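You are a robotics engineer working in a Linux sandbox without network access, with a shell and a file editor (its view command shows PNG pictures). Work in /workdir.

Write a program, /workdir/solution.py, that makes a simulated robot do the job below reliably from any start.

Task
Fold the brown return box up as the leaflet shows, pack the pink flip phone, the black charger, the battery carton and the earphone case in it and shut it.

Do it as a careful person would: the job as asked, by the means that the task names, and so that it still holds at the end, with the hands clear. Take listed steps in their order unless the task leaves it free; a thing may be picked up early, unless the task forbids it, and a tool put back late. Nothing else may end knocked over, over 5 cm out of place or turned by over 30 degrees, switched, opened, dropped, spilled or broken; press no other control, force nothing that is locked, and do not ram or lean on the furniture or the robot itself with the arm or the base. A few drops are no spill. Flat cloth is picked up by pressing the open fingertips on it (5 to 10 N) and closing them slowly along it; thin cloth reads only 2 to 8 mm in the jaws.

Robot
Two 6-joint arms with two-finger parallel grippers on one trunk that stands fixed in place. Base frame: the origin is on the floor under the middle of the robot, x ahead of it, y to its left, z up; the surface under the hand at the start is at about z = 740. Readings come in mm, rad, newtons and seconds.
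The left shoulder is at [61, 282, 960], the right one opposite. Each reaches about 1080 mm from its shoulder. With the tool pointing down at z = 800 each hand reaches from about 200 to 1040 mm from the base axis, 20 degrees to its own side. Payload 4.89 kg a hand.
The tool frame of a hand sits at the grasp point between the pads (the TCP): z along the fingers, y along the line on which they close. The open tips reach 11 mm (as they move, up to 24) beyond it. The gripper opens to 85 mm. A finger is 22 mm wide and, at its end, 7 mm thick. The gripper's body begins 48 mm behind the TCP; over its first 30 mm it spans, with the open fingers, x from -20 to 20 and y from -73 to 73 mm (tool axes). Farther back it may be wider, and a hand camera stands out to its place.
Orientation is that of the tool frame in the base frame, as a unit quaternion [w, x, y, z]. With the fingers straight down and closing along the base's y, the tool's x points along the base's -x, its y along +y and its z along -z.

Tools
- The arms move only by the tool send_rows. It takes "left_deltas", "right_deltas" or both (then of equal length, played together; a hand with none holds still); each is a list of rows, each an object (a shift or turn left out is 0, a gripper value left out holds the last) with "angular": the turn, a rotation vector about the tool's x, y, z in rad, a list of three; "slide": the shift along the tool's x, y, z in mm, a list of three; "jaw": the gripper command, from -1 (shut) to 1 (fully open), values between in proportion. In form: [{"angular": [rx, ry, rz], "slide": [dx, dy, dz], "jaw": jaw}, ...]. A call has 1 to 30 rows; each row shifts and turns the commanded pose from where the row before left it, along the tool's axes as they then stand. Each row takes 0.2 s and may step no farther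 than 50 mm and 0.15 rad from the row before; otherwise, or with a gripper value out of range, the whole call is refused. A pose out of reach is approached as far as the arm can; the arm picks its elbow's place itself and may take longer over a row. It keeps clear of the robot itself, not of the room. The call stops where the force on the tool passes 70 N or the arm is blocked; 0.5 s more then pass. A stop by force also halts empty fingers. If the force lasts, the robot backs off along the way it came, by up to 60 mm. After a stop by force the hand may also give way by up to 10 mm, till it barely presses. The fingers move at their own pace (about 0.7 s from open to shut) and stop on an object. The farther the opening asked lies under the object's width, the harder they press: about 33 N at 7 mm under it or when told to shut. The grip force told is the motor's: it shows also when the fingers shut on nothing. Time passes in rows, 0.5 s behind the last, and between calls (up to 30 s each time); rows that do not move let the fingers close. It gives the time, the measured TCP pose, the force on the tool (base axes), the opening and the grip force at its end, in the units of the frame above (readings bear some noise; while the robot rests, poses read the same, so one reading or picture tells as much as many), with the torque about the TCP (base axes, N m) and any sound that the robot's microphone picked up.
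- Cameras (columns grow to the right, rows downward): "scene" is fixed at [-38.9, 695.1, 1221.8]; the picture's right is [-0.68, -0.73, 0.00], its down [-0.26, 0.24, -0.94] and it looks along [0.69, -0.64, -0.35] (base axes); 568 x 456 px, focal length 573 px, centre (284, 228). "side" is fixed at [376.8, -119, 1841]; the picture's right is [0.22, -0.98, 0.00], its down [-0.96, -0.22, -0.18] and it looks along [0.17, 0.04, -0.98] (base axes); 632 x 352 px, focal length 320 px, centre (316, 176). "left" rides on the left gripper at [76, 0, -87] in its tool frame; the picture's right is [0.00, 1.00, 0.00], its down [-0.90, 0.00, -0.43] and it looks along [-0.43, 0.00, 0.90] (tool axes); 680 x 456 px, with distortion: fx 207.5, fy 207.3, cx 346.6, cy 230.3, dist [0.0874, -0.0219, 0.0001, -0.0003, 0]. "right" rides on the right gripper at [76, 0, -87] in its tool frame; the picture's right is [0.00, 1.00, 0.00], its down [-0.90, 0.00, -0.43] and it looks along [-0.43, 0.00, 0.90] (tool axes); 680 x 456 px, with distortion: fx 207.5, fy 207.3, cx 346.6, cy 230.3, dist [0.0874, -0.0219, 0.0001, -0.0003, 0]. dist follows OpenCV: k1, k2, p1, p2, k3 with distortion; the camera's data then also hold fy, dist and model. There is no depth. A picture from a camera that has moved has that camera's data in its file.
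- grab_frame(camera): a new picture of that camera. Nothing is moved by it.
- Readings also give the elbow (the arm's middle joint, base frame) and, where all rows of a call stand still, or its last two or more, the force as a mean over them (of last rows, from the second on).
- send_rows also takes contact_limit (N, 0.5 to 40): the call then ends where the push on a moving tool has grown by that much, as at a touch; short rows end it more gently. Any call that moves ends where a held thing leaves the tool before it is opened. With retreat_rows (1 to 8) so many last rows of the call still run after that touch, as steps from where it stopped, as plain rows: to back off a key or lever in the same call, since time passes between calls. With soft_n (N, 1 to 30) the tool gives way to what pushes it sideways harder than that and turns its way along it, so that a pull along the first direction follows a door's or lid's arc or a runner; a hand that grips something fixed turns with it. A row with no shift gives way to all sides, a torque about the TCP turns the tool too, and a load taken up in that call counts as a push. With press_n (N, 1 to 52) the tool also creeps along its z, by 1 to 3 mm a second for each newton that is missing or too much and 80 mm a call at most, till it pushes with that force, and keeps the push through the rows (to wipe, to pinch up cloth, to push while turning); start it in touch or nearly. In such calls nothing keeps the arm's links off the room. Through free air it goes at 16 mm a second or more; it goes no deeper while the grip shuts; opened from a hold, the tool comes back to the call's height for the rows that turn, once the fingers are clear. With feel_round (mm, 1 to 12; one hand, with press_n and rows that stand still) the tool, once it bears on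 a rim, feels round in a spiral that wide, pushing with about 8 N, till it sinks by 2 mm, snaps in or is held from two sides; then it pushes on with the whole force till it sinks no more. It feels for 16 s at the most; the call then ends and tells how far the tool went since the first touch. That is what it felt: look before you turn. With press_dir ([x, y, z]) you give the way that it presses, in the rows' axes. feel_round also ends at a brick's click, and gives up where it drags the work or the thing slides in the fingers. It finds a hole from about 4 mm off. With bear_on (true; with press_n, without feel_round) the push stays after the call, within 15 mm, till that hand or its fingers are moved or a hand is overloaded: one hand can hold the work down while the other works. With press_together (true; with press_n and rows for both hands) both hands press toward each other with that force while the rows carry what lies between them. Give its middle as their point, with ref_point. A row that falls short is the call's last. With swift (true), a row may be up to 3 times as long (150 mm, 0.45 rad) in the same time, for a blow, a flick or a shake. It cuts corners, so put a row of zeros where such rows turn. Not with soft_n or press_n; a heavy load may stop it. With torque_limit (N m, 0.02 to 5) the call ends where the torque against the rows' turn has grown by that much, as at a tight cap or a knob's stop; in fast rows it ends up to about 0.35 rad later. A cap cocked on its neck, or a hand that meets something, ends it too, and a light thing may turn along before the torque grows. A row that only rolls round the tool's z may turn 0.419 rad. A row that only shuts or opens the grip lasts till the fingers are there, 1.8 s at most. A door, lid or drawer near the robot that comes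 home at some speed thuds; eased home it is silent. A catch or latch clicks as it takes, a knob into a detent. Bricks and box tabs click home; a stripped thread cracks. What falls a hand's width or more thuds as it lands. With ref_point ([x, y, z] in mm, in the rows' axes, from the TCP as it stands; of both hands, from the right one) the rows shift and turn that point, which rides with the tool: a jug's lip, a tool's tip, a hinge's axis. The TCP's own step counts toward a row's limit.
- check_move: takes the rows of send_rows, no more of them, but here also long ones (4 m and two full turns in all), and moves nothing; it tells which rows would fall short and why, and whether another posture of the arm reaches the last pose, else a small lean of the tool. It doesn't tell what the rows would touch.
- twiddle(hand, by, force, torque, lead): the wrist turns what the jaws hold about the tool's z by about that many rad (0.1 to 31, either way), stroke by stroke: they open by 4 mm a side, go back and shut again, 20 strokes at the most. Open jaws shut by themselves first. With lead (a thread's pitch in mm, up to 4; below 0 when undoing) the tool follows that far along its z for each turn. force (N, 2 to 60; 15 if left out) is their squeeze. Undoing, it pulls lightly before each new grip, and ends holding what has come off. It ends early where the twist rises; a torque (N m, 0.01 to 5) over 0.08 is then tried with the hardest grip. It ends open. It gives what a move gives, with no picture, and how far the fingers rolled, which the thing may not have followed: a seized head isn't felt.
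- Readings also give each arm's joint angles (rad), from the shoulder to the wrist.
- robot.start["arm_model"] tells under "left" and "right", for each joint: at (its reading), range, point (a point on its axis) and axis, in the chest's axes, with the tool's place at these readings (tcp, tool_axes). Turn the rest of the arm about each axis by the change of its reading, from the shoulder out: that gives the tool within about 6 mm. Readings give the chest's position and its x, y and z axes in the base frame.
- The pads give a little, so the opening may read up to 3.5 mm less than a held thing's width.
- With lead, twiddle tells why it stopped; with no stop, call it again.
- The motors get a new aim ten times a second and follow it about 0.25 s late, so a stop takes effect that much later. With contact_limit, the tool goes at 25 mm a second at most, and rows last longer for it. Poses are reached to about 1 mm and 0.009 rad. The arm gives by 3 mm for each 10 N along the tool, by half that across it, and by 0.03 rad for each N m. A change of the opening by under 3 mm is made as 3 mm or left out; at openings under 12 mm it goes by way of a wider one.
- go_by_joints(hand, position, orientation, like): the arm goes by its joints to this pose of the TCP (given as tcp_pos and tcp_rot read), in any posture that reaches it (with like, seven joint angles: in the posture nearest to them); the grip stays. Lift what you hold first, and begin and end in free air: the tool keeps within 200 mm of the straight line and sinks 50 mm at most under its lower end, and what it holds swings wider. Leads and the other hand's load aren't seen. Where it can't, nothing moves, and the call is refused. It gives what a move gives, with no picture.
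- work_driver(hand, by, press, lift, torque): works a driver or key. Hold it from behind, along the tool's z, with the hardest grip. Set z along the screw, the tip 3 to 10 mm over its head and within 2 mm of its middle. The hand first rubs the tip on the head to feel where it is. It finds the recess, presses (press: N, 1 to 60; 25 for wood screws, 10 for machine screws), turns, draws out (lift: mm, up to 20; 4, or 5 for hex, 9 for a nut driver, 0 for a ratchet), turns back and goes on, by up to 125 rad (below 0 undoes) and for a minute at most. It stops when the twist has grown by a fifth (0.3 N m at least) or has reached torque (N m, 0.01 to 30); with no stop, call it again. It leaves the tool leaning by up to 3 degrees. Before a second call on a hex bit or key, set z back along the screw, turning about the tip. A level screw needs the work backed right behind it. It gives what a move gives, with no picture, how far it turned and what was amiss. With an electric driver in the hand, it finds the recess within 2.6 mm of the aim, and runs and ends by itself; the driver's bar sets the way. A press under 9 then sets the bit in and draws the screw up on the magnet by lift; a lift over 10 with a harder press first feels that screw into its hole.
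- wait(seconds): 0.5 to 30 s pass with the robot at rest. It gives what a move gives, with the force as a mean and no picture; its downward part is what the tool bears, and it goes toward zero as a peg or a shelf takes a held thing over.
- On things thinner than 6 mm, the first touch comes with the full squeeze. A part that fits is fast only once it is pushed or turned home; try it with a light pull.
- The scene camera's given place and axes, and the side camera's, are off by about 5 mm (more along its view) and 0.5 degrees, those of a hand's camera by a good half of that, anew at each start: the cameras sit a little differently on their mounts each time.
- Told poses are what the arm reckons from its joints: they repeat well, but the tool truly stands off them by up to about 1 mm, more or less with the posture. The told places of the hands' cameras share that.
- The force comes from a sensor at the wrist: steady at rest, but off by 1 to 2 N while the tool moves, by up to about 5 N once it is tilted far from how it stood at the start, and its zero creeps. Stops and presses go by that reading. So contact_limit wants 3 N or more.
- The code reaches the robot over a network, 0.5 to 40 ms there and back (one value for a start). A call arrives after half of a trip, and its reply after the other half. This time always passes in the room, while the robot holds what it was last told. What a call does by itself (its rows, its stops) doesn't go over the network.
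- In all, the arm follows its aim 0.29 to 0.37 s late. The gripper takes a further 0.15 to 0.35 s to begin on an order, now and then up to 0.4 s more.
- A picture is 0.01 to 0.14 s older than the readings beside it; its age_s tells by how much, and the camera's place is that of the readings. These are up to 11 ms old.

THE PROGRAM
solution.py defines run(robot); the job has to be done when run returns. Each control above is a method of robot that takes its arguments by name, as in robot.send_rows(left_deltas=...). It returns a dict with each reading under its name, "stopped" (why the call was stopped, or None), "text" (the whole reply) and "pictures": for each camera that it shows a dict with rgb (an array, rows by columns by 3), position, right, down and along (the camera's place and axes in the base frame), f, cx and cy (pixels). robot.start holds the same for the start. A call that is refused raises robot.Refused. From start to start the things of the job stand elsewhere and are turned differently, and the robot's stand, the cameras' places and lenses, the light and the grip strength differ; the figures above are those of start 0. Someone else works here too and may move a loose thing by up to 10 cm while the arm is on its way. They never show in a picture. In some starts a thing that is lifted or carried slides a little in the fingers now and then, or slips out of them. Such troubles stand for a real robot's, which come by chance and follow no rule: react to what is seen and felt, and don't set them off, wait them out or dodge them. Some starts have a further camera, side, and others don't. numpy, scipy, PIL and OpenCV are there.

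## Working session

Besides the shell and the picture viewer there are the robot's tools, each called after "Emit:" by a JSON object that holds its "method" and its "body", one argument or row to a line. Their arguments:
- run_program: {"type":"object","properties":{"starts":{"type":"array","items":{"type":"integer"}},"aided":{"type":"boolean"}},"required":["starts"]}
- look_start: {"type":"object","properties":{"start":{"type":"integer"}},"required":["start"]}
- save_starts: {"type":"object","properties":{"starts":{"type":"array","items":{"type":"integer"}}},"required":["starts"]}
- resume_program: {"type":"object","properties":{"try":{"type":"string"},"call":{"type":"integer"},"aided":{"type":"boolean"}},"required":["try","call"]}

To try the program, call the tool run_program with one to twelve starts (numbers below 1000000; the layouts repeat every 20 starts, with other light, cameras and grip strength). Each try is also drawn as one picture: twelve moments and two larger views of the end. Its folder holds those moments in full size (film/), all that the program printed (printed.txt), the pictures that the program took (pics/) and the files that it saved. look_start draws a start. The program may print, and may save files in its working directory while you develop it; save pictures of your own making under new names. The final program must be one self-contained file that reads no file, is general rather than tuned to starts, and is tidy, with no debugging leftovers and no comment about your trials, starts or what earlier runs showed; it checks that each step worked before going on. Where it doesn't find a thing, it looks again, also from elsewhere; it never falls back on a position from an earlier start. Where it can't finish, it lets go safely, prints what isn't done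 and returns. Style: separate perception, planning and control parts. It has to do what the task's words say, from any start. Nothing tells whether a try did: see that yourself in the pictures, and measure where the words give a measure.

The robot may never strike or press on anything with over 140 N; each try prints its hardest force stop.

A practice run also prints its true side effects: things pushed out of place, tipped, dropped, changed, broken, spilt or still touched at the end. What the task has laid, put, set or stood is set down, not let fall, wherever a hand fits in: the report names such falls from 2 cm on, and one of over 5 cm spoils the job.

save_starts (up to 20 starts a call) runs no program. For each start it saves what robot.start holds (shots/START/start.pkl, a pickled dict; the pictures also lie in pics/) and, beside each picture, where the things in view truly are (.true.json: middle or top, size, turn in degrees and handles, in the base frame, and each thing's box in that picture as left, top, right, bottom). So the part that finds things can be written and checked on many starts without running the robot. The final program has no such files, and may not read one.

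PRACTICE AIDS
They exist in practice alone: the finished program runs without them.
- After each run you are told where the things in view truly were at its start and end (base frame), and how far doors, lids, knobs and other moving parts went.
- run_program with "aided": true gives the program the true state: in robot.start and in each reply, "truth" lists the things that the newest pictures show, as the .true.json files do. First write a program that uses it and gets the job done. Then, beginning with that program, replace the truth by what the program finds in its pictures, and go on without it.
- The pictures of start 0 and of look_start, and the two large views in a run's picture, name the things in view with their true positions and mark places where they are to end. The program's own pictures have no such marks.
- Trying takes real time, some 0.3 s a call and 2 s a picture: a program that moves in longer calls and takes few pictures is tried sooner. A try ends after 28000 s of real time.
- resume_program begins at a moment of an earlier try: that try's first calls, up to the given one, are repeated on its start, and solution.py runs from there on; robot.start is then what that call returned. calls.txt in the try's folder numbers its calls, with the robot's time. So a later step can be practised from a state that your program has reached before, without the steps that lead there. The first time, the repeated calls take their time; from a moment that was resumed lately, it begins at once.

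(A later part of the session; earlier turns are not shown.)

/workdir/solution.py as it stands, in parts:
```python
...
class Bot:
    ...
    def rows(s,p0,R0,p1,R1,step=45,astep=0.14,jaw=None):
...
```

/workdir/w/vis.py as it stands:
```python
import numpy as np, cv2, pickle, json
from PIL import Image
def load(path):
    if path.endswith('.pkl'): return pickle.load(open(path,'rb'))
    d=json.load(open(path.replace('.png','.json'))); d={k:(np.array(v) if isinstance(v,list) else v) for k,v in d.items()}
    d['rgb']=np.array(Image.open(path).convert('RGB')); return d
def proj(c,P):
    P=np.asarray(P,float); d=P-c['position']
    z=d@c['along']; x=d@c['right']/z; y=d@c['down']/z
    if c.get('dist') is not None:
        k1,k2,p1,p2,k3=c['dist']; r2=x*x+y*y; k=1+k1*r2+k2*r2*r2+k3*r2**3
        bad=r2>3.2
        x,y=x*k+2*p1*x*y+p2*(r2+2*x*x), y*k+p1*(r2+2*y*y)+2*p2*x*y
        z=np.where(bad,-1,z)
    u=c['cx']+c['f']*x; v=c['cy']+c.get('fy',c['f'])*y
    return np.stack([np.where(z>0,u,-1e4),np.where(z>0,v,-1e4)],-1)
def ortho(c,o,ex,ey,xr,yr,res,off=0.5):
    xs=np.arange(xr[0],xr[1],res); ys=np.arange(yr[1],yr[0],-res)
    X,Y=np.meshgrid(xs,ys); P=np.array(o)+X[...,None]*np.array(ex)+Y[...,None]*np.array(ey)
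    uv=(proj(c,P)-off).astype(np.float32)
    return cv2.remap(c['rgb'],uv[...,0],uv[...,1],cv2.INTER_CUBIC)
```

View /workdir/w/a.png

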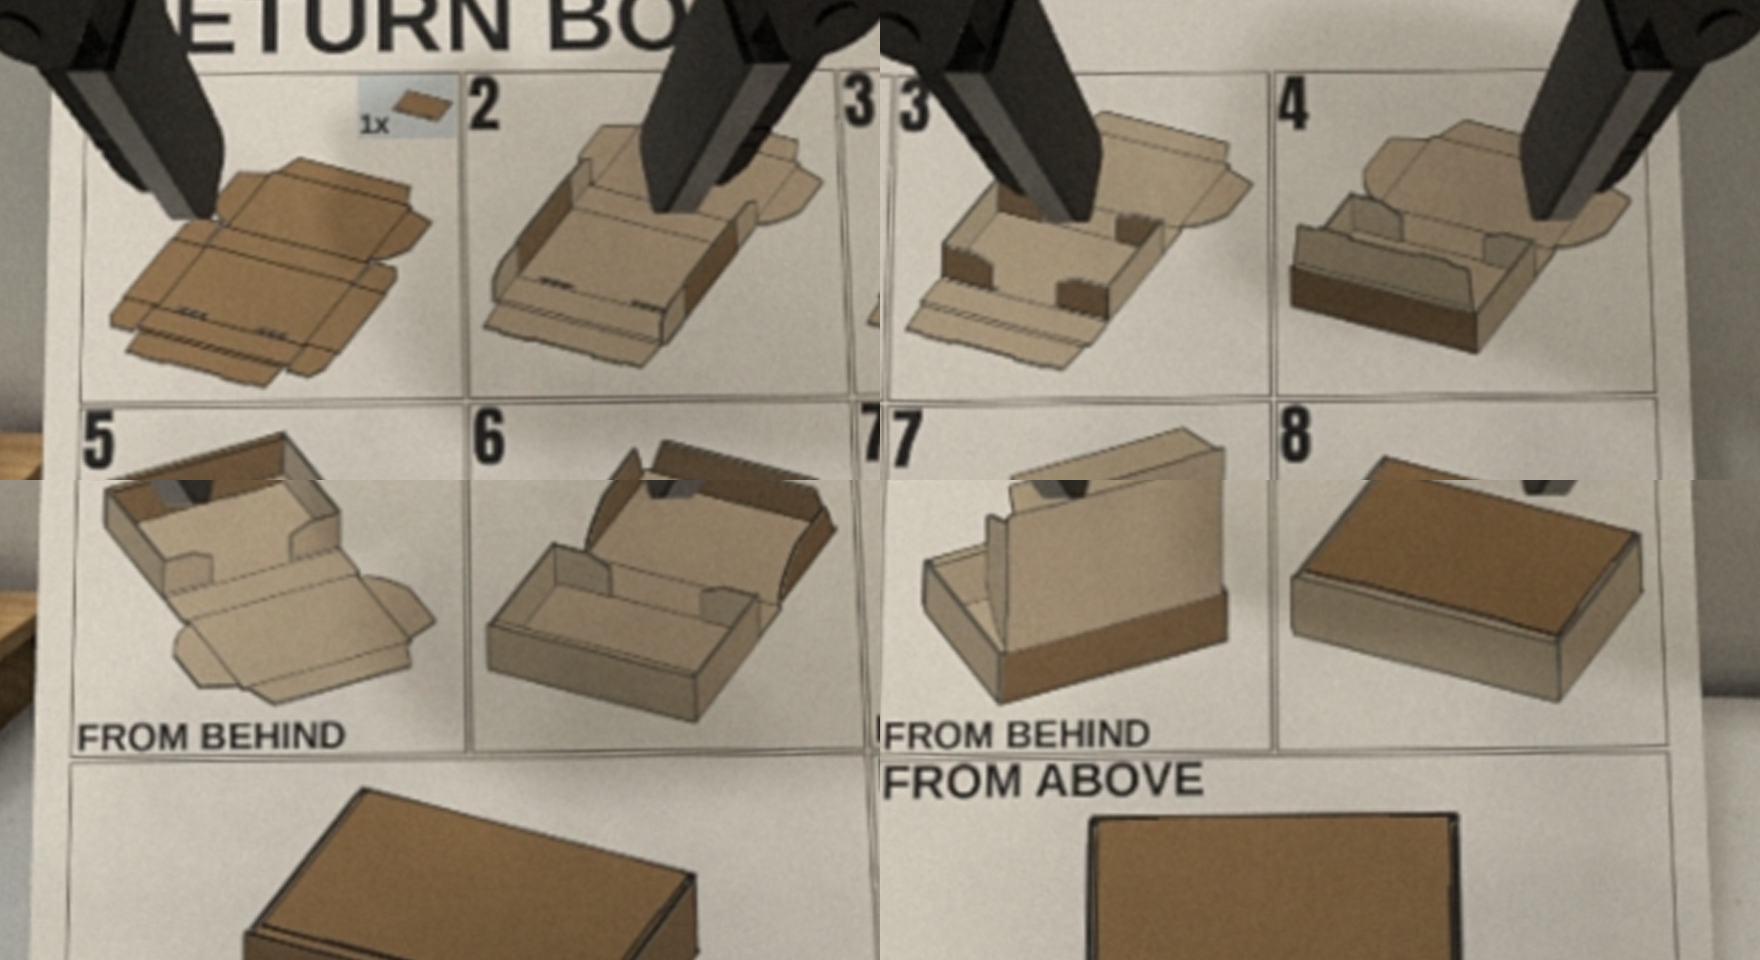

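```bash
cd /workdir; python3 -c "
import sys; sys.path.insert(0,'w')
from vis import *
a=np.radians(-87.5); ex=np.array([np.cos(a),np.sin(a),0]); ey=np.array([-np.sin(a),np.cos(a),0])
o=[544,-22,743]
im=ortho(load('runs/002_start0/blank0.pkl'),o,ex,ey,(-160,160),(-180,290),0.4)
im2=ortho(load('runs/002_start0/blank1.pkl'),o,ex,ey,(-160,160),(-180,290),0.4)
Image.fromarray(np.hstack([im,im2])).save('w/a.png')
"
```

```text
(no output)
```

View /workdir/w/a.png

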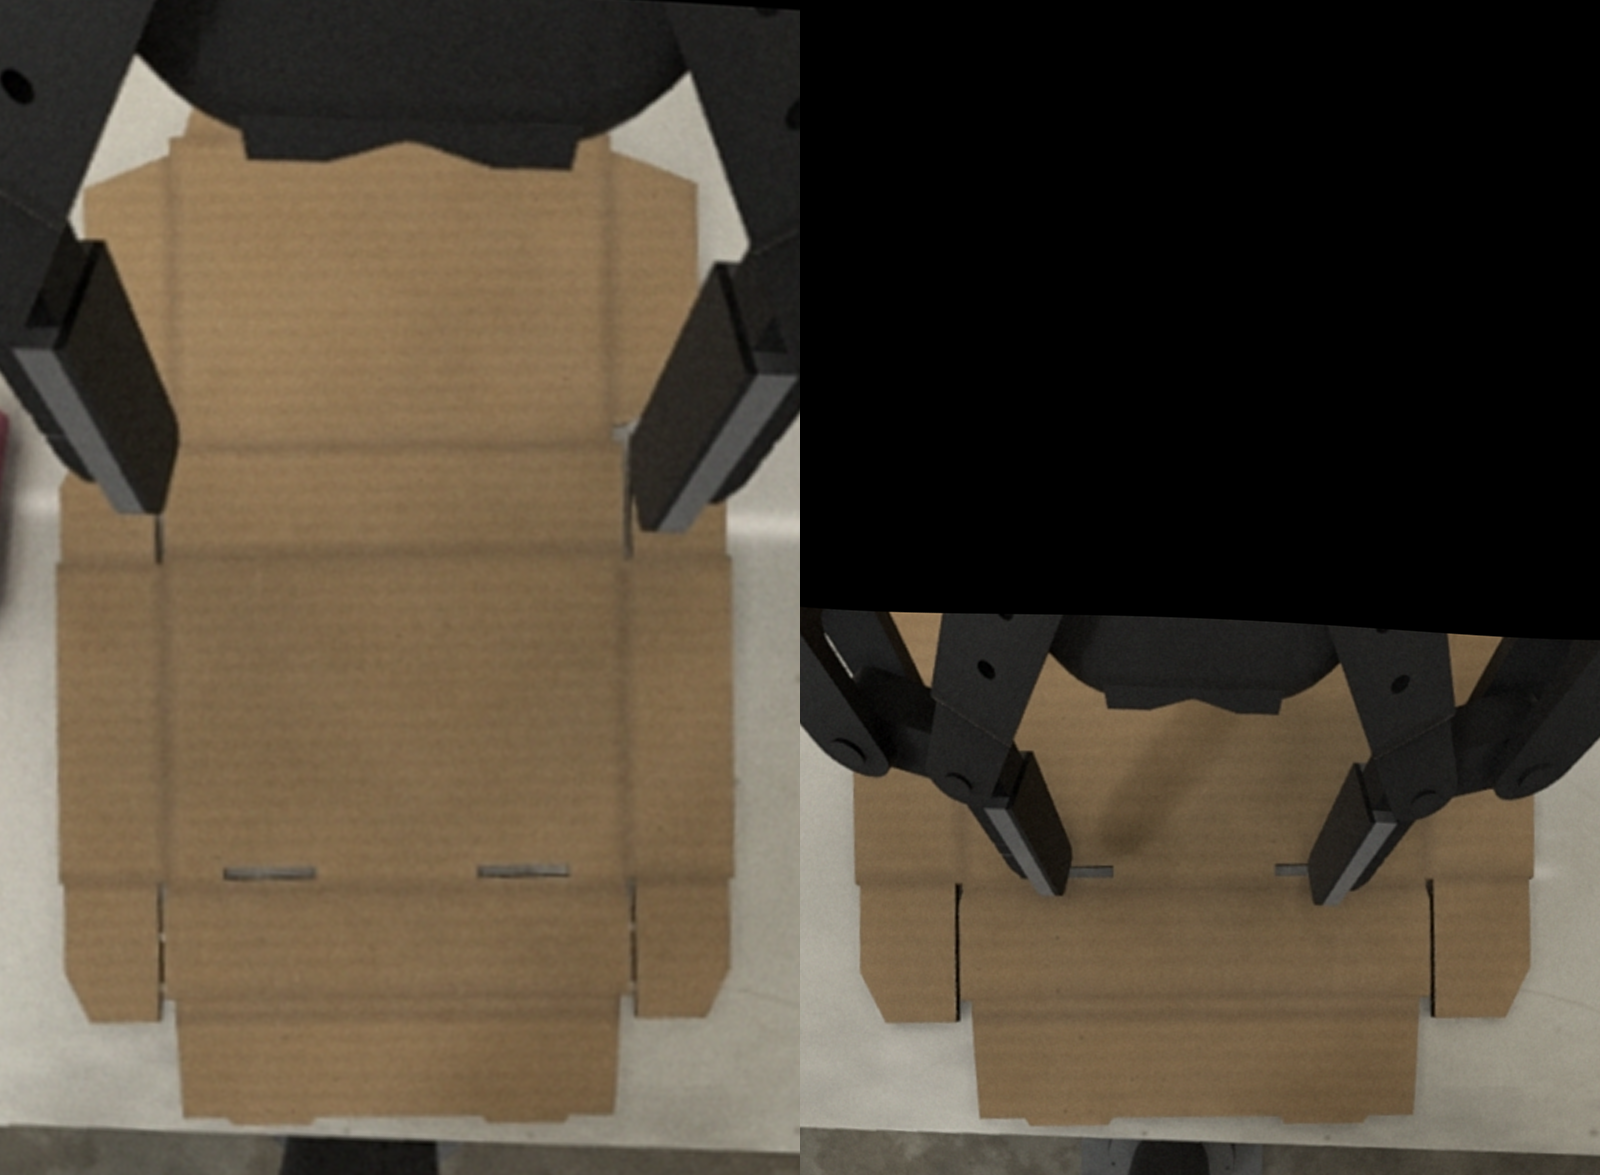

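View /workdir/runs/002_start0/film.png

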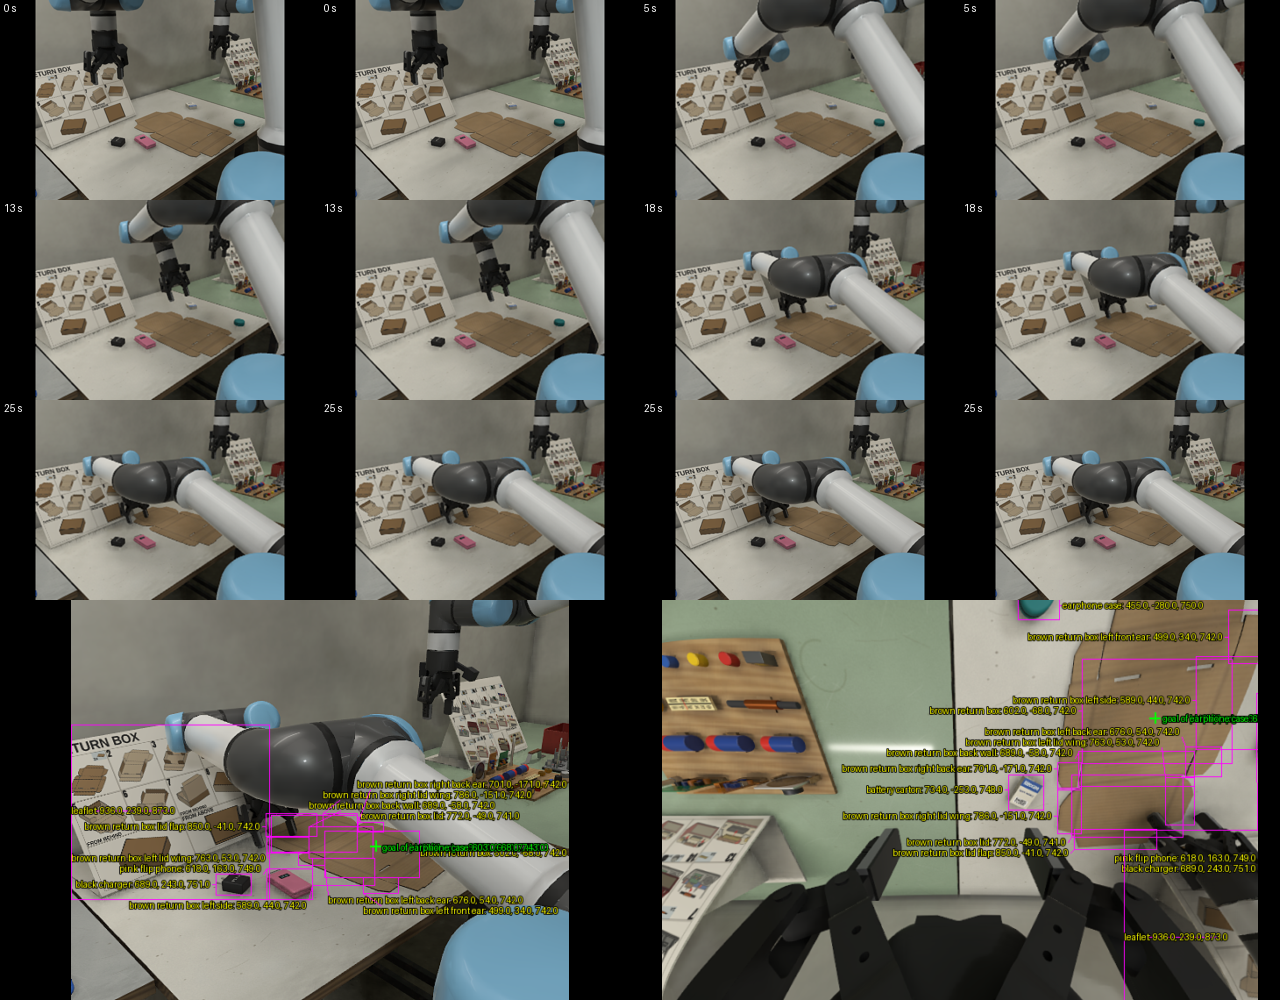

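```bash
cd /workdir; pip list 2>/dev/null | head -40; cat > w/lib0.py <<'E'
import numpy as np, cv2, os, pickle, json, time
from scipy.spatial.transform import Rotation as Rot
np.set_printoptions(precision=1,suppress=True,linewidth=200)
def quat_R(q): return Rot.from_quat([q[1],q[2],q[3],q[0]]).as_matrix()
def R_quat(R):
    q=Rot.from_matrix(R).as_quat(); return [float(q[3]),float(q[0]),float(q[1]),float(q[2])]
def unit(v): v=np.array(v,float); return v/np.linalg.norm(v)
def rot(axis,deg): return Rot.from_rotvec(unit(axis)*np.radians(deg)).as_matrix()
DOWN=np.diag([-1.,1.,-1.])
X_,Y_,Z_=np.eye(3)
def A(*a): return np.array(a,float)
def tool(cam,lean=None,deg=0):
    """fingers down, camera side toward cam (2d), wrist leaning toward lean by deg"""
    x=unit([cam[0],cam[1],0]); z=-Z_; R=np.stack([x,np.cross(z,x),z],1)
    if deg: R=rot(np.cross(Z_,unit([lean[0],lean[1],0])),deg)@R
    return R
def jaw_for(gap): return float(np.clip(gap/85*2-1,-1,1))
def reach(gap): return float(np.interp(gap,[0,20,40,60,85],[24,23.5,21.5,18,11]))
class Bot:
    def __init__(s,robot):
        s.r=robot; s.last=robot.start; s.cmd={}; s.o=np.zeros(3); s.B=np.eye(3); s.v=True
        for h in('left','right'): s.sync(h)
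    def frame(s,x,y,yaw): s.o=A(x,y,740); s.B=rot(Z_,yaw)
    def sync(s,h): s.cmd[h]=s.pose(h)
    def pose(s,h): return np.array(s.last[h+'_tcp_pos'],float),quat_R(s.last[h+'_tcp_rot'])
    def at(s,h,off=(0,0,24)):
        p,R=s.pose(h); return s.B.T@(p+R@A(*off)-s.o)
    def force(s,h): return s.B.T@A(*s.last[h+'_force'])
    def plan(s,h,way,off,step):
        """way: list of (p,R[,jaw]) of tool point off, in the frame"""
        p0,R0=s.cmd[h]; out=[]; off=A(*off)
        for w in way:
            R1=R0 if w[1] is None else s.B@w[1]; q0=p0+R0@off; q1=s.o+s.B@A(*w[0])
            rv=Rot.from_matrix(R0.T@R1).as_rotvec()
            n=int(max(1,np.ceil((np.linalg.norm(q1-q0)+np.linalg.norm(rv)*np.linalg.norm(off))/step),np.ceil(np.linalg.norm(rv)/0.14)))
            for i in range(1,n+1):
                R=R0@Rot.from_rotvec(rv*i/n).as_matrix()
                out.append((q0+(q1-q0)*i/n-R@off,R,w[2] if len(w)>2 else None))
            p0,R0=out[-1][:2]
        return out
    def play(s,plans,tag='',**kw):
        n=max(map(len,plans.values()))
        for h,pl in plans.items(): pl+= [pl[-1]]*(n-len(pl))
        for i in range(0,n,30):
            args={}
            for h,pl in plans.items():
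                p0,R0=s.cmd[h]; rows=[]
                for p,R,j in pl[i:i+30]:
                    r={'slide':(R0.T@(p-p0)).tolist(),'angular':Rot.from_matrix(R0.T@R).as_rotvec().tolist()}
                    if j is not None: r['jaw']=jaw_for(j)
                    rows.append(r); p0,R0=p,R
                args[h+'_deltas']=rows; s.cmd[h]=(p0,R0)
            s.last=s.r.send_rows(**args,**kw)
            extra=[l for l in s.last['text'].split('\n') if l.split(':')[0] not in s.last or l.startswith('sound')]
            if extra: print('   >>',' | '.join(extra)[:400])
            if s.last['stopped'] or 'press_n' in kw:
                for h in plans: s.sync(h)
            if s.last['stopped']: break
        if s.v:
            for h in plans:
                print(f'{tag} t={s.last["t"]} {h[0]} tip',s.at(h),'err',s.B.T@(s.pose(h)[0]-s.cmd[h][0]),'F',s.force(h),'gap',s.last[h+'_finger_gap'],'gf',s.last[h+'_grip_force'])
        return s.last
    def go(s,h,*way,off=(0,0,24),step=45,tag='',**kw): return s.play({h:s.plan(h,way,off,step)},tag,**kw)
    def both(s,L,R,off=(0,0,24),step=45,tag='',**kw): return s.play({'left':s.plan('left',L,off,step),'right':s.plan('right',R,off,step)},tag,**kw)
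    def jaw(s,h,gap):
        s.last=s.r.send_rows(**{h+'_deltas':[{'jaw':jaw_for(gap)}]}); return s.last[h+'_finger_gap']
    def wait(s,t): s.last=s.r.wait(seconds=t)
    def snap(s,cam,name=None):
        r=s.r.grab_frame(camera=cam); p=r['pictures'][cam]
        if name: pickle.dump(p,open(name+'.pkl','wb'))
        if 'truth' in r: s.truth=r['truth']
        return p
    def angles(s,*cams):
        T={}
        for c in cams or ('side',):
            s.snap(c)
            for t in s.truth: T[t['name']]=t
        b=T.get('brown return box')
        print('  ANG t=',s.last['t'],{n[17:]:t['now'] for n,t in T.items() if 'now' in t},b and (b['centre'],b['yaw'],b['tilt']))
        return T
E
cat > w/e2.py <<'E'
def run(robot):
    b=Bot(robot); b.frame(544,-22,-87.5)
    RL=tool([-1,0]); RR=tool([0,-1],[1,0],25)
    b.both([((-150,-20,120),RL,0)],[((30,0,80),RR,0)],tag='above')
    b.go('right',((30,0,15),RR))
    b.go('right',((30,0,-10),RR),contact_limit=4,tag='touchR')
    z=b.at('right')[2]
    b.go('right',((30,0,z-4),RR),tag='press')
    b.go('left',((-152,-30,12),RL))
    b.go('left',((-152,-30,-10),RL),contact_limit=3,tag='touchL')
    z0=b.at('left')[2]
    b.go('left',((-152,-30,z0+1),RL))
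    b.go('left',((-135,-30,z0+1),RL),contact_limit=4,tag='edge')
    x0=b.at('left')[0]
    b.snap('left'); 
    for a in (5,10,20,30,45):
        r=np.radians(a)
        b.go('left',((x0+0.5+43*(1-np.cos(r)),-30,z0+1+43*np.sin(r)),RL),step=4,tag=f'a{a}')
        b.angles('left')
    b.angles('scene','side')
E
cat w/lib0.py w/e2.py > solution.py
```

```text
(no output)
```

Emit:
{"method": "run_program", "body": {
  "starts": [0],
  "aided": true
}}

```text
start 0: the program ran to its end; ended at 16 s after 21 calls; force stops 0; side effects: bx is still touched; picture: runs/003_start0/film.png
truly, at the start (base frame, mm): brown return box middle [544.0, -22.0, 741.0], turned -87.0 degrees; pink flip phone middle [618.0, 161.0, 749.0], turned -96.0 degrees; brown return box inside top [546.0, -22.0, 743.0], turned -87.0 degrees; black charger middle [689.0, 243.0, 751.0], turned 116.0 degrees; battery carton middle [734.0, -253.0, 748.0], turned 64.0 degrees; earphone case middle [453.0, -247.0, 750.0], turned 161.0 degrees; brown return box left back ear middle [627.0, 95.0, 741.0], turned to 0.0 degrees (shut 90.0, open 0.0); leaflet middle [929.0, 236.0, 873.0], turned -86.0 degrees; brown return box left lid wing middle [713.0, 89.0, 741.0], turned to 0.0 degrees (shut 90.0, open 0.0); brown return box left side middle [539.0, 91.0, 741.0], turned to 0.0 degrees (shut 90.0, open 0.0); brown return box right back ear middle [637.0, -131.0, 741.0], turned to 0.0 degrees (shut 90.0, open 0.0); brown return box right lid wing middle [722.0, -117.0, 741.0], turned to 0.0 degrees (shut 90.0, open 0.0); brown return box right side middle [549.0, -135.0, 741.0], turned to 0.0 degrees (shut 90.0, open 0.0); square speaker middle [712.0, -679.0, 777.0],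 turned -90.0 degrees; brown return box left front ear middle [449.0, 87.0, 741.0], turned to -0.0 degrees (shut 90.0, open 0.0); blue pin plug middle [750.0, 559.0, 744.0], turned -90.0 degrees
truly, at the end (base frame, mm): brown return box middle [544.0, -25.0, 741.0], turned -87.0 degrees; pink flip phone middle [618.0, 161.0, 749.0], turned -96.0 degrees; brown return box inside top [546.0, -24.0, 743.0], turned -87.0 degrees; black charger middle [689.0, 243.0, 751.0], turned 116.0 degrees; battery carton middle [734.0, -253.0, 748.0], turned 64.0 degrees; earphone case middle [453.0, -247.0, 750.0], turned 161.0 degrees; brown return box left side middle [539.0, 89.0, 742.0], turned to 0.0 degrees (shut 90.0, open 0.0); brown return box right side middle [550.0, -138.0, 742.0], turned to 0.0 degrees (shut 90.0, open 0.0); brown return box left front ear middle [448.0, 84.0, 742.0], turned to 0.0 degrees (shut 90.0, open 0.0); brown return box back wall middle [633.0, -20.0, 741.0], turned to -0.0 degrees (shut 90.0, open 0.0); brown return box front wall middle [456.0, -29.0, 742.0], turned to 0.0 degrees (shut 90.0, open 0.0); brown return box right back ear middle [638.0, -133.0, 742.0], turned to 0.0 degrees (shut 90.0, open 0.0); brown return box right front ear middle [460.0, -142.0, 742.0], turned to 0.0 degrees (shut 90.0, open 0.0); brown return box wall top middle [431.0, -30.0, 742.0], turned to -0.0 degrees (shut 90.0, open 0.0); brown return box left back ear middle [626.0, 93.0, 742.0], turned to 0.0 degrees (shut 90.0, open 0.0); brown return box inner wall middle [407.0, -32.0, 742.0], turned to -0.0 degrees (shut 90.0, open 0.0)
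truly, parts that move: brown return box left back ear turns from 90 (shut) to 0 (open) degrees: 0 at the start, 0 to 0 on the way, 0 at the end; brown return box left lid wing turns from 90 (shut) to 0 (open) degrees: 0 at the start, 0 to 0 on the way, 0 at the end; brown return box left side turns from 90 (shut) to 0 (open) degrees: 0 at the start, 0 to 0 on the way, 0 at the end; brown return box right back ear turns from 90 (shut) to 0 (open) degrees: 0 at the start, 0 to 0 on the way, 0 at the end; brown return box right lid wing turns from 90 (shut) to 0 (open) degrees: 0 at the start, 0 to 0 on the way, 0 at the end; brown return box right side turns from 90 (shut) to 0 (open) degrees: 0 at the start, 0 to 0 on the way, 0 at the end; brown return box left front ear turns from 90 (shut) to 0 (open) degrees: -0 at the start, -0 to -0 on the way, 0 at the end; brown return box back wall turns from 90 (shut) to 0 (open) degrees: -0 at the start, -0 to -0 on the way, -0 at the end
r [0. 0. 0.] F [0.2 0.5 0.9] gap 0.0 gf 25.1
press t=6.2 r tip [30.   0.5  3.7] err [0.  0.3 3.3] F [2.5 0.6 7.7] gap 0.0 gf 24.8
 t=7.4 l tip [-151.7  -30.1   12. ] err [ 0.3 -0.1  0. ] F [ 0.4 -0.   0.4] gap 0.0 gf 23.8
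touchL t=8.8 l tip [-151.6  -30.3    0. ] err [0. 0. 0.] F [ 0.3 -0.   0.7] gap 0.0 gf 24.1
 t=9.7 l tip [-152.5  -29.7    1.1] err [-0.4  0.3  0.1] F [ 1.  -0.   0.4] gap 0.0 gf 24.6
edge t=10.9 l tip [-145.9  -29.4    1.3] err [0. 0. 0.] F [ 0.8 -0.1  0.2] gap 0.0 gf 23.5
a5 t=11.8 l tip [-145.2  -30.1    4.3] err [ 0.1 -0.1 -0.4] F [ 0.1  0.4 -0.3] gap 0.0 gf 23.8
  ANG t= 11.8 {'left side': 0.0, 'left front ear': 0.0, 'right side': 0.0, 'back wall': -0.0, 'front wall': 0.0, 'right back ear': 0.0, 'right front ear': 0.0, 'wall top': -0.0, 'left back ear': 0.0, 'inner wall': -0.0} ([544.0, -25.0, 741.0], -87.0, 0)
a10 t=12.6 l tip [-145.2  -30.2    8.4] err [-0.4 -0.2 -0.1] F [ 0.4  0.1 -0.5] gap 0.0 gf 23.9
  ANG t= 12.6 {'left side': 0.0, 'left front ear': 0.0, 'right side': 0.0, 'back wall': -0.0, 'front wall': 0.0, 'right back ear': 0.0, 'right front ear': 0.0, 'wall top': -0.0, 'left back ear': 0.0, 'inner wall': -0.0} ([544.0, -25.0, 741.0], -87.0, 0)
a20 t=13.7 l tip [-142.6  -30.3   15.2] err [ 0.2 -0.3 -0.5] F [ 0.5 -0.  -0.7] gap 0.0 gf 23.4
  ANG t= 13.7 {'left side': 0.0, 'left front ear': 0.0, 'right side': 0.0, 'back wall': -0.0, 'front wall': 0.0, 'right back ear': 0.0, 'right front ear': 0.0, 'wall top': -0.0, 'left back ear': 0.0, 'inner wall': -0.0} ([544.0, -25.0, 741.0], -87.0, 0)
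a30 t=14.7 l tip [-139.5  -30.2   22.4] err [ 0.2 -0.2 -0.1] F [ 0.3 -0.4 -0.3] gap 0.0 gf 23.9
  ANG t= 14.7 {'left side': 0.0, 'right side': 0.0, 'left front ear': 0.0, 'back wall': -0.0, 'front wall': 0.0, 'right back ear': 0.0, 'right front ear': 0.0, 'wall top': -0.0, 'left back ear': 0.0, 'inner wall': -0.0} ([544.0, -25.0, 741.0], -87.0, 0)
a45 t=16.0 l tip [-132.6  -30.2   31. ] err [ 0.2 -0.2 -0.4] F [ 0.5 -0.  -0.2] gap 0.0 gf 24.0
  ANG t= 16.0 {'left side': 0.0, 'right side': 0.0, 'left front ear': 0.0, 'back wall': -0.0, 'front wall': 0.0, 'right back ear': 0.0, 'right front ear': 0.0, 'wall top': -0.0, 'left back ear': 0.0, 'inner wall': -0.0} ([544.0, -25.0, 741.0], -87.0, 0)
  ANG t= 16.0 {'left side': 0.0, 'right side': 0.0, 'left front ear': 0.0, 'back wall': -0.0, 'front wall': 0.0, 'right back ear': 0.0, 'right front ear': 0.0, 'wall top': -0.0, 'left back ear': 0.0, 'inner wall': -0.0} ([544.0, -25.0, 741.0], -87.0, 0)
```

```bash
cd /workdir; head -5 runs/003_start0/printed.txt; python3 - <<'E'
import re
s=open('w/lib0.py').read()
s=s.replace("""print('  ANG t=',s.last['t'],{n[17:]:t['now'] for n,t in T.items() if 'now' in t},b and (b['centre'],b['yaw'],b['tilt']))""",
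"""print('  ANG',s.last['t'],' '.join(''.join(w[0] for w in n[17:].split())+'=%.0f'%t['now'] for n,t in sorted(T.items()) if 'now' in t and abs(t['now'])>0.5),b and (b['centre'],b['yaw'],b['tilt']))""")
s=s.replace("""print(f'{tag} t={s.last["t"]} {h[0]} tip',s.at(h),'err',s.B.T@(s.pose(h)[0]-s.cmd[h][0]),'F',s.force(h),'gap',s.last[h+'_finger_gap'],'gf',s.last[h+'_grip_force'])""",
"""if tag: print(f'{tag} {h[0]}',s.at(h),'e',s.B.T@(s.pose(h)[0]-s.cmd[h][0]),'F',s.force(h),'g',s.last[h+'_finger_gap'])""")
open('w/lib0.py','w').write(s)
E
cat > w/e2.py <<'E'
def run(robot):
    b=Bot(robot); b.frame(544,-22,-87.5)
    RL=tool([-1,0]); RR=tool([0,-1],[1,0],25)
    b.both([((-150,-20,120),RL,0)],[((30,0,80),RR,0)])
    b.go('right',((30,0,15),RR))
    b.go('right',((30,0,-10),RR),contact_limit=4,tag='touchR')
    z=b.at('right')[2]
    b.go('right',((30,0,z-8),RR),tag='press')
    b.go('left',((-152,-30,1.2),RL))
    x0=-143.5; z0=0
    b.go('left',((x0,-30,z0+1.2),RL),step=3,tag='edge')
    for a in (5,10,20,30,45):
        r=np.radians(a)
        b.go('left',((x0+43*(1-np.cos(r)),-30,z0+1+43*np.sin(r)),RL),step=4,tag=f'a{a}')
        b.angles('left')
    b.angles('scene','side')
E
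cat w/lib0.py w/e2.py > solution.py
```

```text
above t=2.9 l tip [-150.1  -19.7  119.6] err [-0.   0.3 -0.4] F [0.4 0.5 0.3] gap 0.0 gf 23.7
above t=2.9 r tip [30.1 -0.1 80. ] err [ 0.1 -0.2  0. ] F [ 0.4  1.2 -1.1] gap 0.0 gf 24.9
 t=3.9 r tip [29.9  0.3 15. ] err [-0.1  0.3  0. ] F [ 0.6  1.4 -0.2] gap 0.0 gf 24.6
touchR t=5.3 r tip [30.2  0.4  4.4] err [0. 0. 0.] F [0.2 0.5 0.9] gap 0.0 gf 25.1
press t=6.2 r tip [30.   0.5  3.7] err [0.  0.3 3.3] F [2.5 0.6 7.7] gap 0.0 gf 24.8
```

Emit:
{"method": "run_program", "body": {
  "starts": [0],
  "aided": true
}}

```text
start 0: the program ran to its end; ended at 14 s after 18 calls; force stops 0; side effects: bx is still touched; picture: runs/004_start0/film.png
truly, at the start (base frame, mm): brown return box middle [544.0, -22.0, 741.0], turned -87.0 degrees; pink flip phone middle [618.0, 161.0, 749.0], turned -96.0 degrees; brown return box inside top [546.0, -22.0, 743.0], turned -87.0 degrees; black charger middle [689.0, 243.0, 751.0], turned 116.0 degrees; battery carton middle [734.0, -253.0, 748.0], turned 64.0 degrees; earphone case middle [453.0, -247.0, 750.0], turned 161.0 degrees; brown return box left back ear middle [627.0, 95.0, 741.0], turned to 0.0 degrees (shut 90.0, open 0.0); leaflet middle [929.0, 236.0, 873.0], turned -86.0 degrees; brown return box left lid wing middle [713.0, 89.0, 741.0], turned to 0.0 degrees (shut 90.0, open 0.0); brown return box left side middle [539.0, 91.0, 741.0], turned to 0.0 degrees (shut 90.0, open 0.0); brown return box right back ear middle [637.0, -131.0, 741.0], turned to 0.0 degrees (shut 90.0, open 0.0); brown return box right lid wing middle [722.0, -117.0, 741.0], turned to 0.0 degrees (shut 90.0, open 0.0); brown return box right side middle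 [549.0, -135.0, 741.0], turned to 0.0 degrees (shut 90.0, open 0.0); square speaker middle [712.0, -679.0, 777.0], turned -90.0 degrees; brown return box left front ear middle [449.0, 87.0, 741.0], turned to -0.0 degrees (shut 90.0, open 0.0); blue pin plug middle [750.0, 559.0, 744.0], turned -90.0 degrees
truly, at the end (base frame, mm): brown return box middle [544.0, -22.0, 741.0], turned -87.0 degrees; pink flip phone middle [618.0, 161.0, 749.0], turned -96.0 degrees; brown return box inside top [546.0, -22.0, 743.0], turned -87.0 degrees; black charger middle [689.0, 243.0, 751.0], turned 116.0 degrees; battery carton middle [734.0, -253.0, 748.0], turned 64.0 degrees; earphone case middle [453.0, -247.0, 750.0], turned 161.0 degrees; brown return box left side middle [539.0, 91.0, 742.0], turned to 1.2 degrees (shut 90.0, open 0.0); brown return box right side middle [549.0, -135.0, 741.0], turned to 0.0 degrees (shut 90.0, open 0.0); brown return box left front ear middle [449.0, 87.0, 742.0], turned to 0.0 degrees (shut 90.0, open 0.0); brown return box back wall middle [632.0, -18.0, 741.0], turned to 0.0 degrees (shut 90.0, open 0.0); brown return box front wall middle [456.0, -26.0, 742.0], turned to 0.0 degrees (shut 90.0, open 0.0); brown return box right back ear middle [637.0, -131.0, 741.0], turned to 0.0 degrees (shut 90.0, open 0.0); brown return box right front ear middle [459.0, -139.0, 742.0], turned to 0.0 degrees (shut 90.0, open 0.0); brown return box wall top middle [431.0, -27.0, 742.0], turned to -0.0 degrees (shut 90.0, open 0.0); brown return box left back ear middle [627.0, 95.0, 742.0], turned to 0.0 degrees (shut 90.0, open 0.0); brown return box inner wall middle [407.0, -28.0, 742.0], turned to -0.0 degrees (shut 90.0, open 0.0)
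truly, parts that move: brown return box left back ear turns from 90 (shut) to 0 (open) degrees: 0 at the start, 0 to 0 on the way, 0 at the end; brown return box left lid wing turns from 90 (shut) to 0 (open) degrees: 0 at the start, 0 to 0 on the way, 0 at the end; brown return box left side turns from 90 (shut) to 0 (open) degrees: 0 at the start, 0 to 3.2 on the way, 1.2 at the end; brown return box right back ear turns from 90 (shut) to 0 (open) degrees: 0 at the start, 0 to 0 on the way, 0 at the end; brown return box right lid wing turns from 90 (shut) to 0 (open) degrees: 0 at the start, 0 to 0 on the way, 0 at the end; brown return box right side turns from 90 (shut) to 0 (open) degrees: 0 at the start, 0 to 0 on the way, 0 at the end; brown return box left front ear turns from 90 (shut) to 0 (open) degrees: -0 at the start, -0 to -0 on the way, 0 at the end; brown return box front wall turns from 90 (shut) to 0 (open) degrees: -0 at the start, -0 to -0 on the way, 0 at the end
touchR r [30.1  0.2  4.3] e [0. 0. 0.] F [0.1 0.5 0.2] g 0.0
press r [30.   0.1  3. ] e [0.1 0.1 6.7] F [ 1.4 -3.5 17.5] g 0.0
edge l [-145.9  -29.6    0.8] e [-2.2  0.4 -0.4] F [-4.1  0.2  0.1] g 0.0
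a5 l [-146.   -29.8    3.6] e [-2.4  0.2 -1.1] F [-3.7 -0.  -0.4] g 0.0
  ANG 9.5 ls=3 ([544.0, -22.0, 741.0], -87.0, 0)
a10 l [-144.3  -29.9    8.1] e [-1.4  0.1 -0.4] F [ 0.3 -0.5 -0.4] g 0.0
  ANG 10.4 ls=1 ([544.0, -22.0, 741.0], -87.0, 0)
a20 l [-142.3  -30.2   15.2] e [-1.2 -0.2 -0.5] F [ 0.2 -0.1 -0.7] g 0.0
  ANG 11.4 ls=1 ([544.0, -22.0, 741.0], -87.0, 0)
a30 l [-138.5  -30.1   21.9] e [-0.7 -0.1 -0.6] F [ 0.   0.  -0.3] g 0.0
  ANG 12.5 ls=1 ([544.0, -22.0, 741.0], -87.0, 0)
a45 l [-132.   -29.7   30.9] e [-0.9  0.3 -0.5] F [ 0.4 -0.2 -0.7] g 0.0
  ANG 13.8 ls=1 ([544.0, -22.0, 741.0], -87.0, 0)
  ANG 13.8 ls=1 ([544.0, -22.0, 741.0], -87.0, 0)
```

```bash
cd /workdir; cat > w/e2.py <<'E'
def run(robot):
    b=Bot(robot); b.frame(544,-22,-87.5)
    RL=tool([-1,0]); RR=tool([0,-1],[1,0],25)
    b.both([((-150,-20,120),RL,0)],[((30,0,80),RR,0)])
    b.go('right',((30,0,15),RR))
    b.go('right',((30,0,-9),RR),step=5,tag='press')
    b.go('left',((-152,-30,5),RL))
    b.go('left',((-152,-30,0),RL))
    x0=-139.5; z0=0
    b.go('left',((x0,-30,z0),RL),step=3,tag='edge')
    for a in (5,10,20,45,70):
        r=np.radians(a)
        b.go('left',((x0+43*(1-np.cos(r)),-30,z0+43*np.sin(r)-a/15),RL),step=3,tag=f'a{a}')
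        b.angles('left')
    b.go('left',((-150,-30,45),RL),tag='away')
    b.angles('left')
    b.wait(20)
    b.angles('left')
E
cat w/lib0.py w/e2.py > solution.py
```

```text
(no output)
```

Emit:
{"method": "run_program", "body": {
  "starts": [0],
  "aided": true
}}

```text
start 0: the program ran to its end; ended at 38 s after 20 calls; force stops 0; side effects: bx is still touched; picture: runs/005_start0/film.png
truly, at the start (base frame, mm): brown return box middle [544.0, -22.0, 741.0], turned -87.0 degrees; pink flip phone middle [618.0, 161.0, 749.0], turned -96.0 degrees; brown return box inside top [546.0, -22.0, 743.0], turned -87.0 degrees; black charger middle [689.0, 243.0, 751.0], turned 116.0 degrees; battery carton middle [734.0, -253.0, 748.0], turned 64.0 degrees; earphone case middle [453.0, -247.0, 750.0], turned 161.0 degrees; brown return box left back ear middle [627.0, 95.0, 741.0], turned to 0.0 degrees (shut 90.0, open 0.0); leaflet middle [929.0, 236.0, 873.0], turned -86.0 degrees; brown return box left lid wing middle [713.0, 89.0, 741.0], turned to 0.0 degrees (shut 90.0, open 0.0); brown return box left side middle [539.0, 91.0, 741.0], turned to 0.0 degrees (shut 90.0, open 0.0); brown return box right back ear middle [637.0, -131.0, 741.0], turned to 0.0 degrees (shut 90.0, open 0.0); brown return box right lid wing middle [722.0, -117.0, 741.0], turned to 0.0 degrees (shut 90.0, open 0.0); brown return box right side middle [549.0, -135.0, 741.0], turned to 0.0 degrees (shut 90.0, open 0.0); square speaker middle [712.0, -679.0, 777.0], turned -90.0 degrees; brown return box left front ear middle [449.0, 87.0, 741.0], turned to -0.0 degrees (shut 90.0, open 0.0); blue pin plug middle [750.0, 559.0, 744.0], turned -90.0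 degrees
truly, at the end (base frame, mm): brown return box middle [545.0, -23.0, 741.0], turned -87.0 degrees; pink flip phone middle [618.0, 161.0, 749.0], turned -96.0 degrees; brown return box inside top [547.0, -23.0, 743.0], turned -87.0 degrees; black charger middle [689.0, 243.0, 751.0], turned 116.0 degrees; battery carton middle [734.0, -253.0, 748.0], turned 64.0 degrees; earphone case middle [453.0, -247.0, 750.0], turned 161.0 degrees; brown return box left side middle [539.0, 86.0, 754.0], turned to 34.8 degrees (shut 90.0, open 0.0); brown return box right side middle [551.0, -136.0, 742.0], turned to 0.0 degrees (shut 90.0, open 0.0); brown return box left front ear middle [449.0, 81.0, 754.0], turned to 0.0 degrees (shut 90.0, open 0.0); brown return box back wall middle [633.0, -19.0, 741.0], turned to 0.0 degrees (shut 90.0, open 0.0); brown return box front wall middle [457.0, -28.0, 742.0], turned to 0.0 degrees (shut 90.0, open 0.0); brown return box right back ear middle [639.0, -131.0, 742.0], turned to 0.0 degrees (shut 90.0, open 0.0); brown return box right front ear middle [461.0, -141.0, 742.0], turned to 0.0 degrees (shut 90.0, open 0.0); brown return box wall top middle [432.0, -29.0, 742.0], turned to -0.0 degrees (shut 90.0, open 0.0); brown return box left back ear middle [627.0, 90.0, 754.0], turned to 0.0 degrees (shut 90.0, open 0.0); brown return box inner wall middle [408.0, -31.0, 742.0], turned to -0.0 degrees (shut 90.0, open 0.0)
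truly, parts that move: brown return box left back ear turns from 90 (shut) to 0 (open) degrees: 0 at the start, 0 to 0 on the way, 0 at the end; brown return box left lid wing turns from 90 (shut) to 0 (open) degrees: 0 at the start, 0 to 0 on the way, 0 at the end; brown return box left side turns from 90 (shut) to 0 (open) degrees: 0 at the start, 0 to 75 on the way, 34.8 at the end; brown return box right back ear turns from 90 (shut) to 0 (open) degrees: 0 at the start, 0 to 0 on the way, 0 at the end; brown return box right lid wing turns from 90 (shut) to 0 (open) degrees: 0 at the start, 0 to 0 on the way, 0 at the end; brown return box right side turns from 90 (shut) to 0 (open) degrees: 0 at the start, 0 to 0 on the way, 0 at the end; brown return box left front ear turns from 90 (shut) to 0 (open) degrees: -0 at the start, -0 to -0 on the way, 0 at the end; brown return box back wall turns from 90 (shut) to 0 (open) degrees: -0 at the start, -0 to -0 on the way, 0 at the end
press r [29.5  0.1  2.8] e [-0.2 -0.  11.6] F [ 3.2 -6.2 29.1] g 0.0
edge l [-144.6  -30.     0.3] e [-4.6 -0.   0.3] F [-15.5  -1.4   4.5] g 0.0
a5 l [-144.2  -29.6    2.4] e [-4.5  0.3 -1. ] F [-13.8  -0.8  -0.9] g 0.0
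  ANG 10.4 ls=3 ([544.0, -23.0, 741.0], -87.0, 0)
a10 l [-143.9  -30.1    6.2] e [-4.6 -0.1 -0.6] F [-14.6   1.3  -1. ] g 0.0
  ANG 11.4 ls=8 ([545.0, -24.0, 741.0], -87.0, 0)
a20 l [-142.3  -30.2   12.6] e [-4.9 -0.2 -0.8] F [-14.7   1.4  -0.5] g 0.0
  ANG 12.7 ls=17 ([545.0, -24.0, 741.0], -87.0, 0)
a45 l [-132.3  -30.2   30.2] e [-5.  -0.2  2.8] F [-16.   -2.8   9.6] g 0.0
  ANG 14.6 ls=44 ([545.0, -24.0, 741.0], -87.0, 0)
a70 l [-113.   -30.1   42.1] e [-1.7 -0.1  6.4] F [-8.3 -2.7 17.1] g 0.0
  ANG 16.4 ls=75 ([545.0, -24.0, 741.0], -87.0, 0)
away l [-150.4  -30.5   45. ] e [-0.4 -0.6  0. ] F [1.1 0.1 0.1] g 0.0
  ANG 17.4 ls=35 ([545.0, -24.0, 741.0], -87.0, 0)
  ANG 37.9 ls=35 ([545.0, -23.0, 741.0], -87.0, 0)
```

```bash
cd /workdir; tail -5 runs/005_start0/calls.txt; cat > w/e3.py <<'E'
def run(robot):
    b=Bot(robot); b.frame(545,-23.3,-87.5)
    RL=tool([-1,0]); off=(-11,0,24)
    def P(a,r=33):
        a=np.radians(a); return (-91.5-r*np.cos(a)-1.3*np.sin(a),0,1.3+r*np.sin(a)-1.3*np.cos(a))
    b.go('left',((-140,0,34),RL),off=off)
    for amax,dw in ((90,0),(110,0),(130,0),(130,10),(150,0),(165,0),(165,10)):
        b.go('left',((-100,0,34),RL),*[(P(a),RL) for a in range(90,amax+1,5)],off=off,step=10,tag=f'a{amax}')
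        if dw: b.wait(dw); print(b.force('left'))
        b.angles('left')
        b.go('left',*[(P(a),RL) for a in range(amax,89,-15)],((-140,0,34),RL),off=off,step=20)
        b.angles('left')
    b.wait(30); b.angles('left')
E
cat w/lib0.py w/e3.py > solution.py
```

```text
16 16.4 s grab_frame
17 17.4 s send_rows
18 17.4 s grab_frame
19 37.9 s wait
20 38.0 s grab_frame
```

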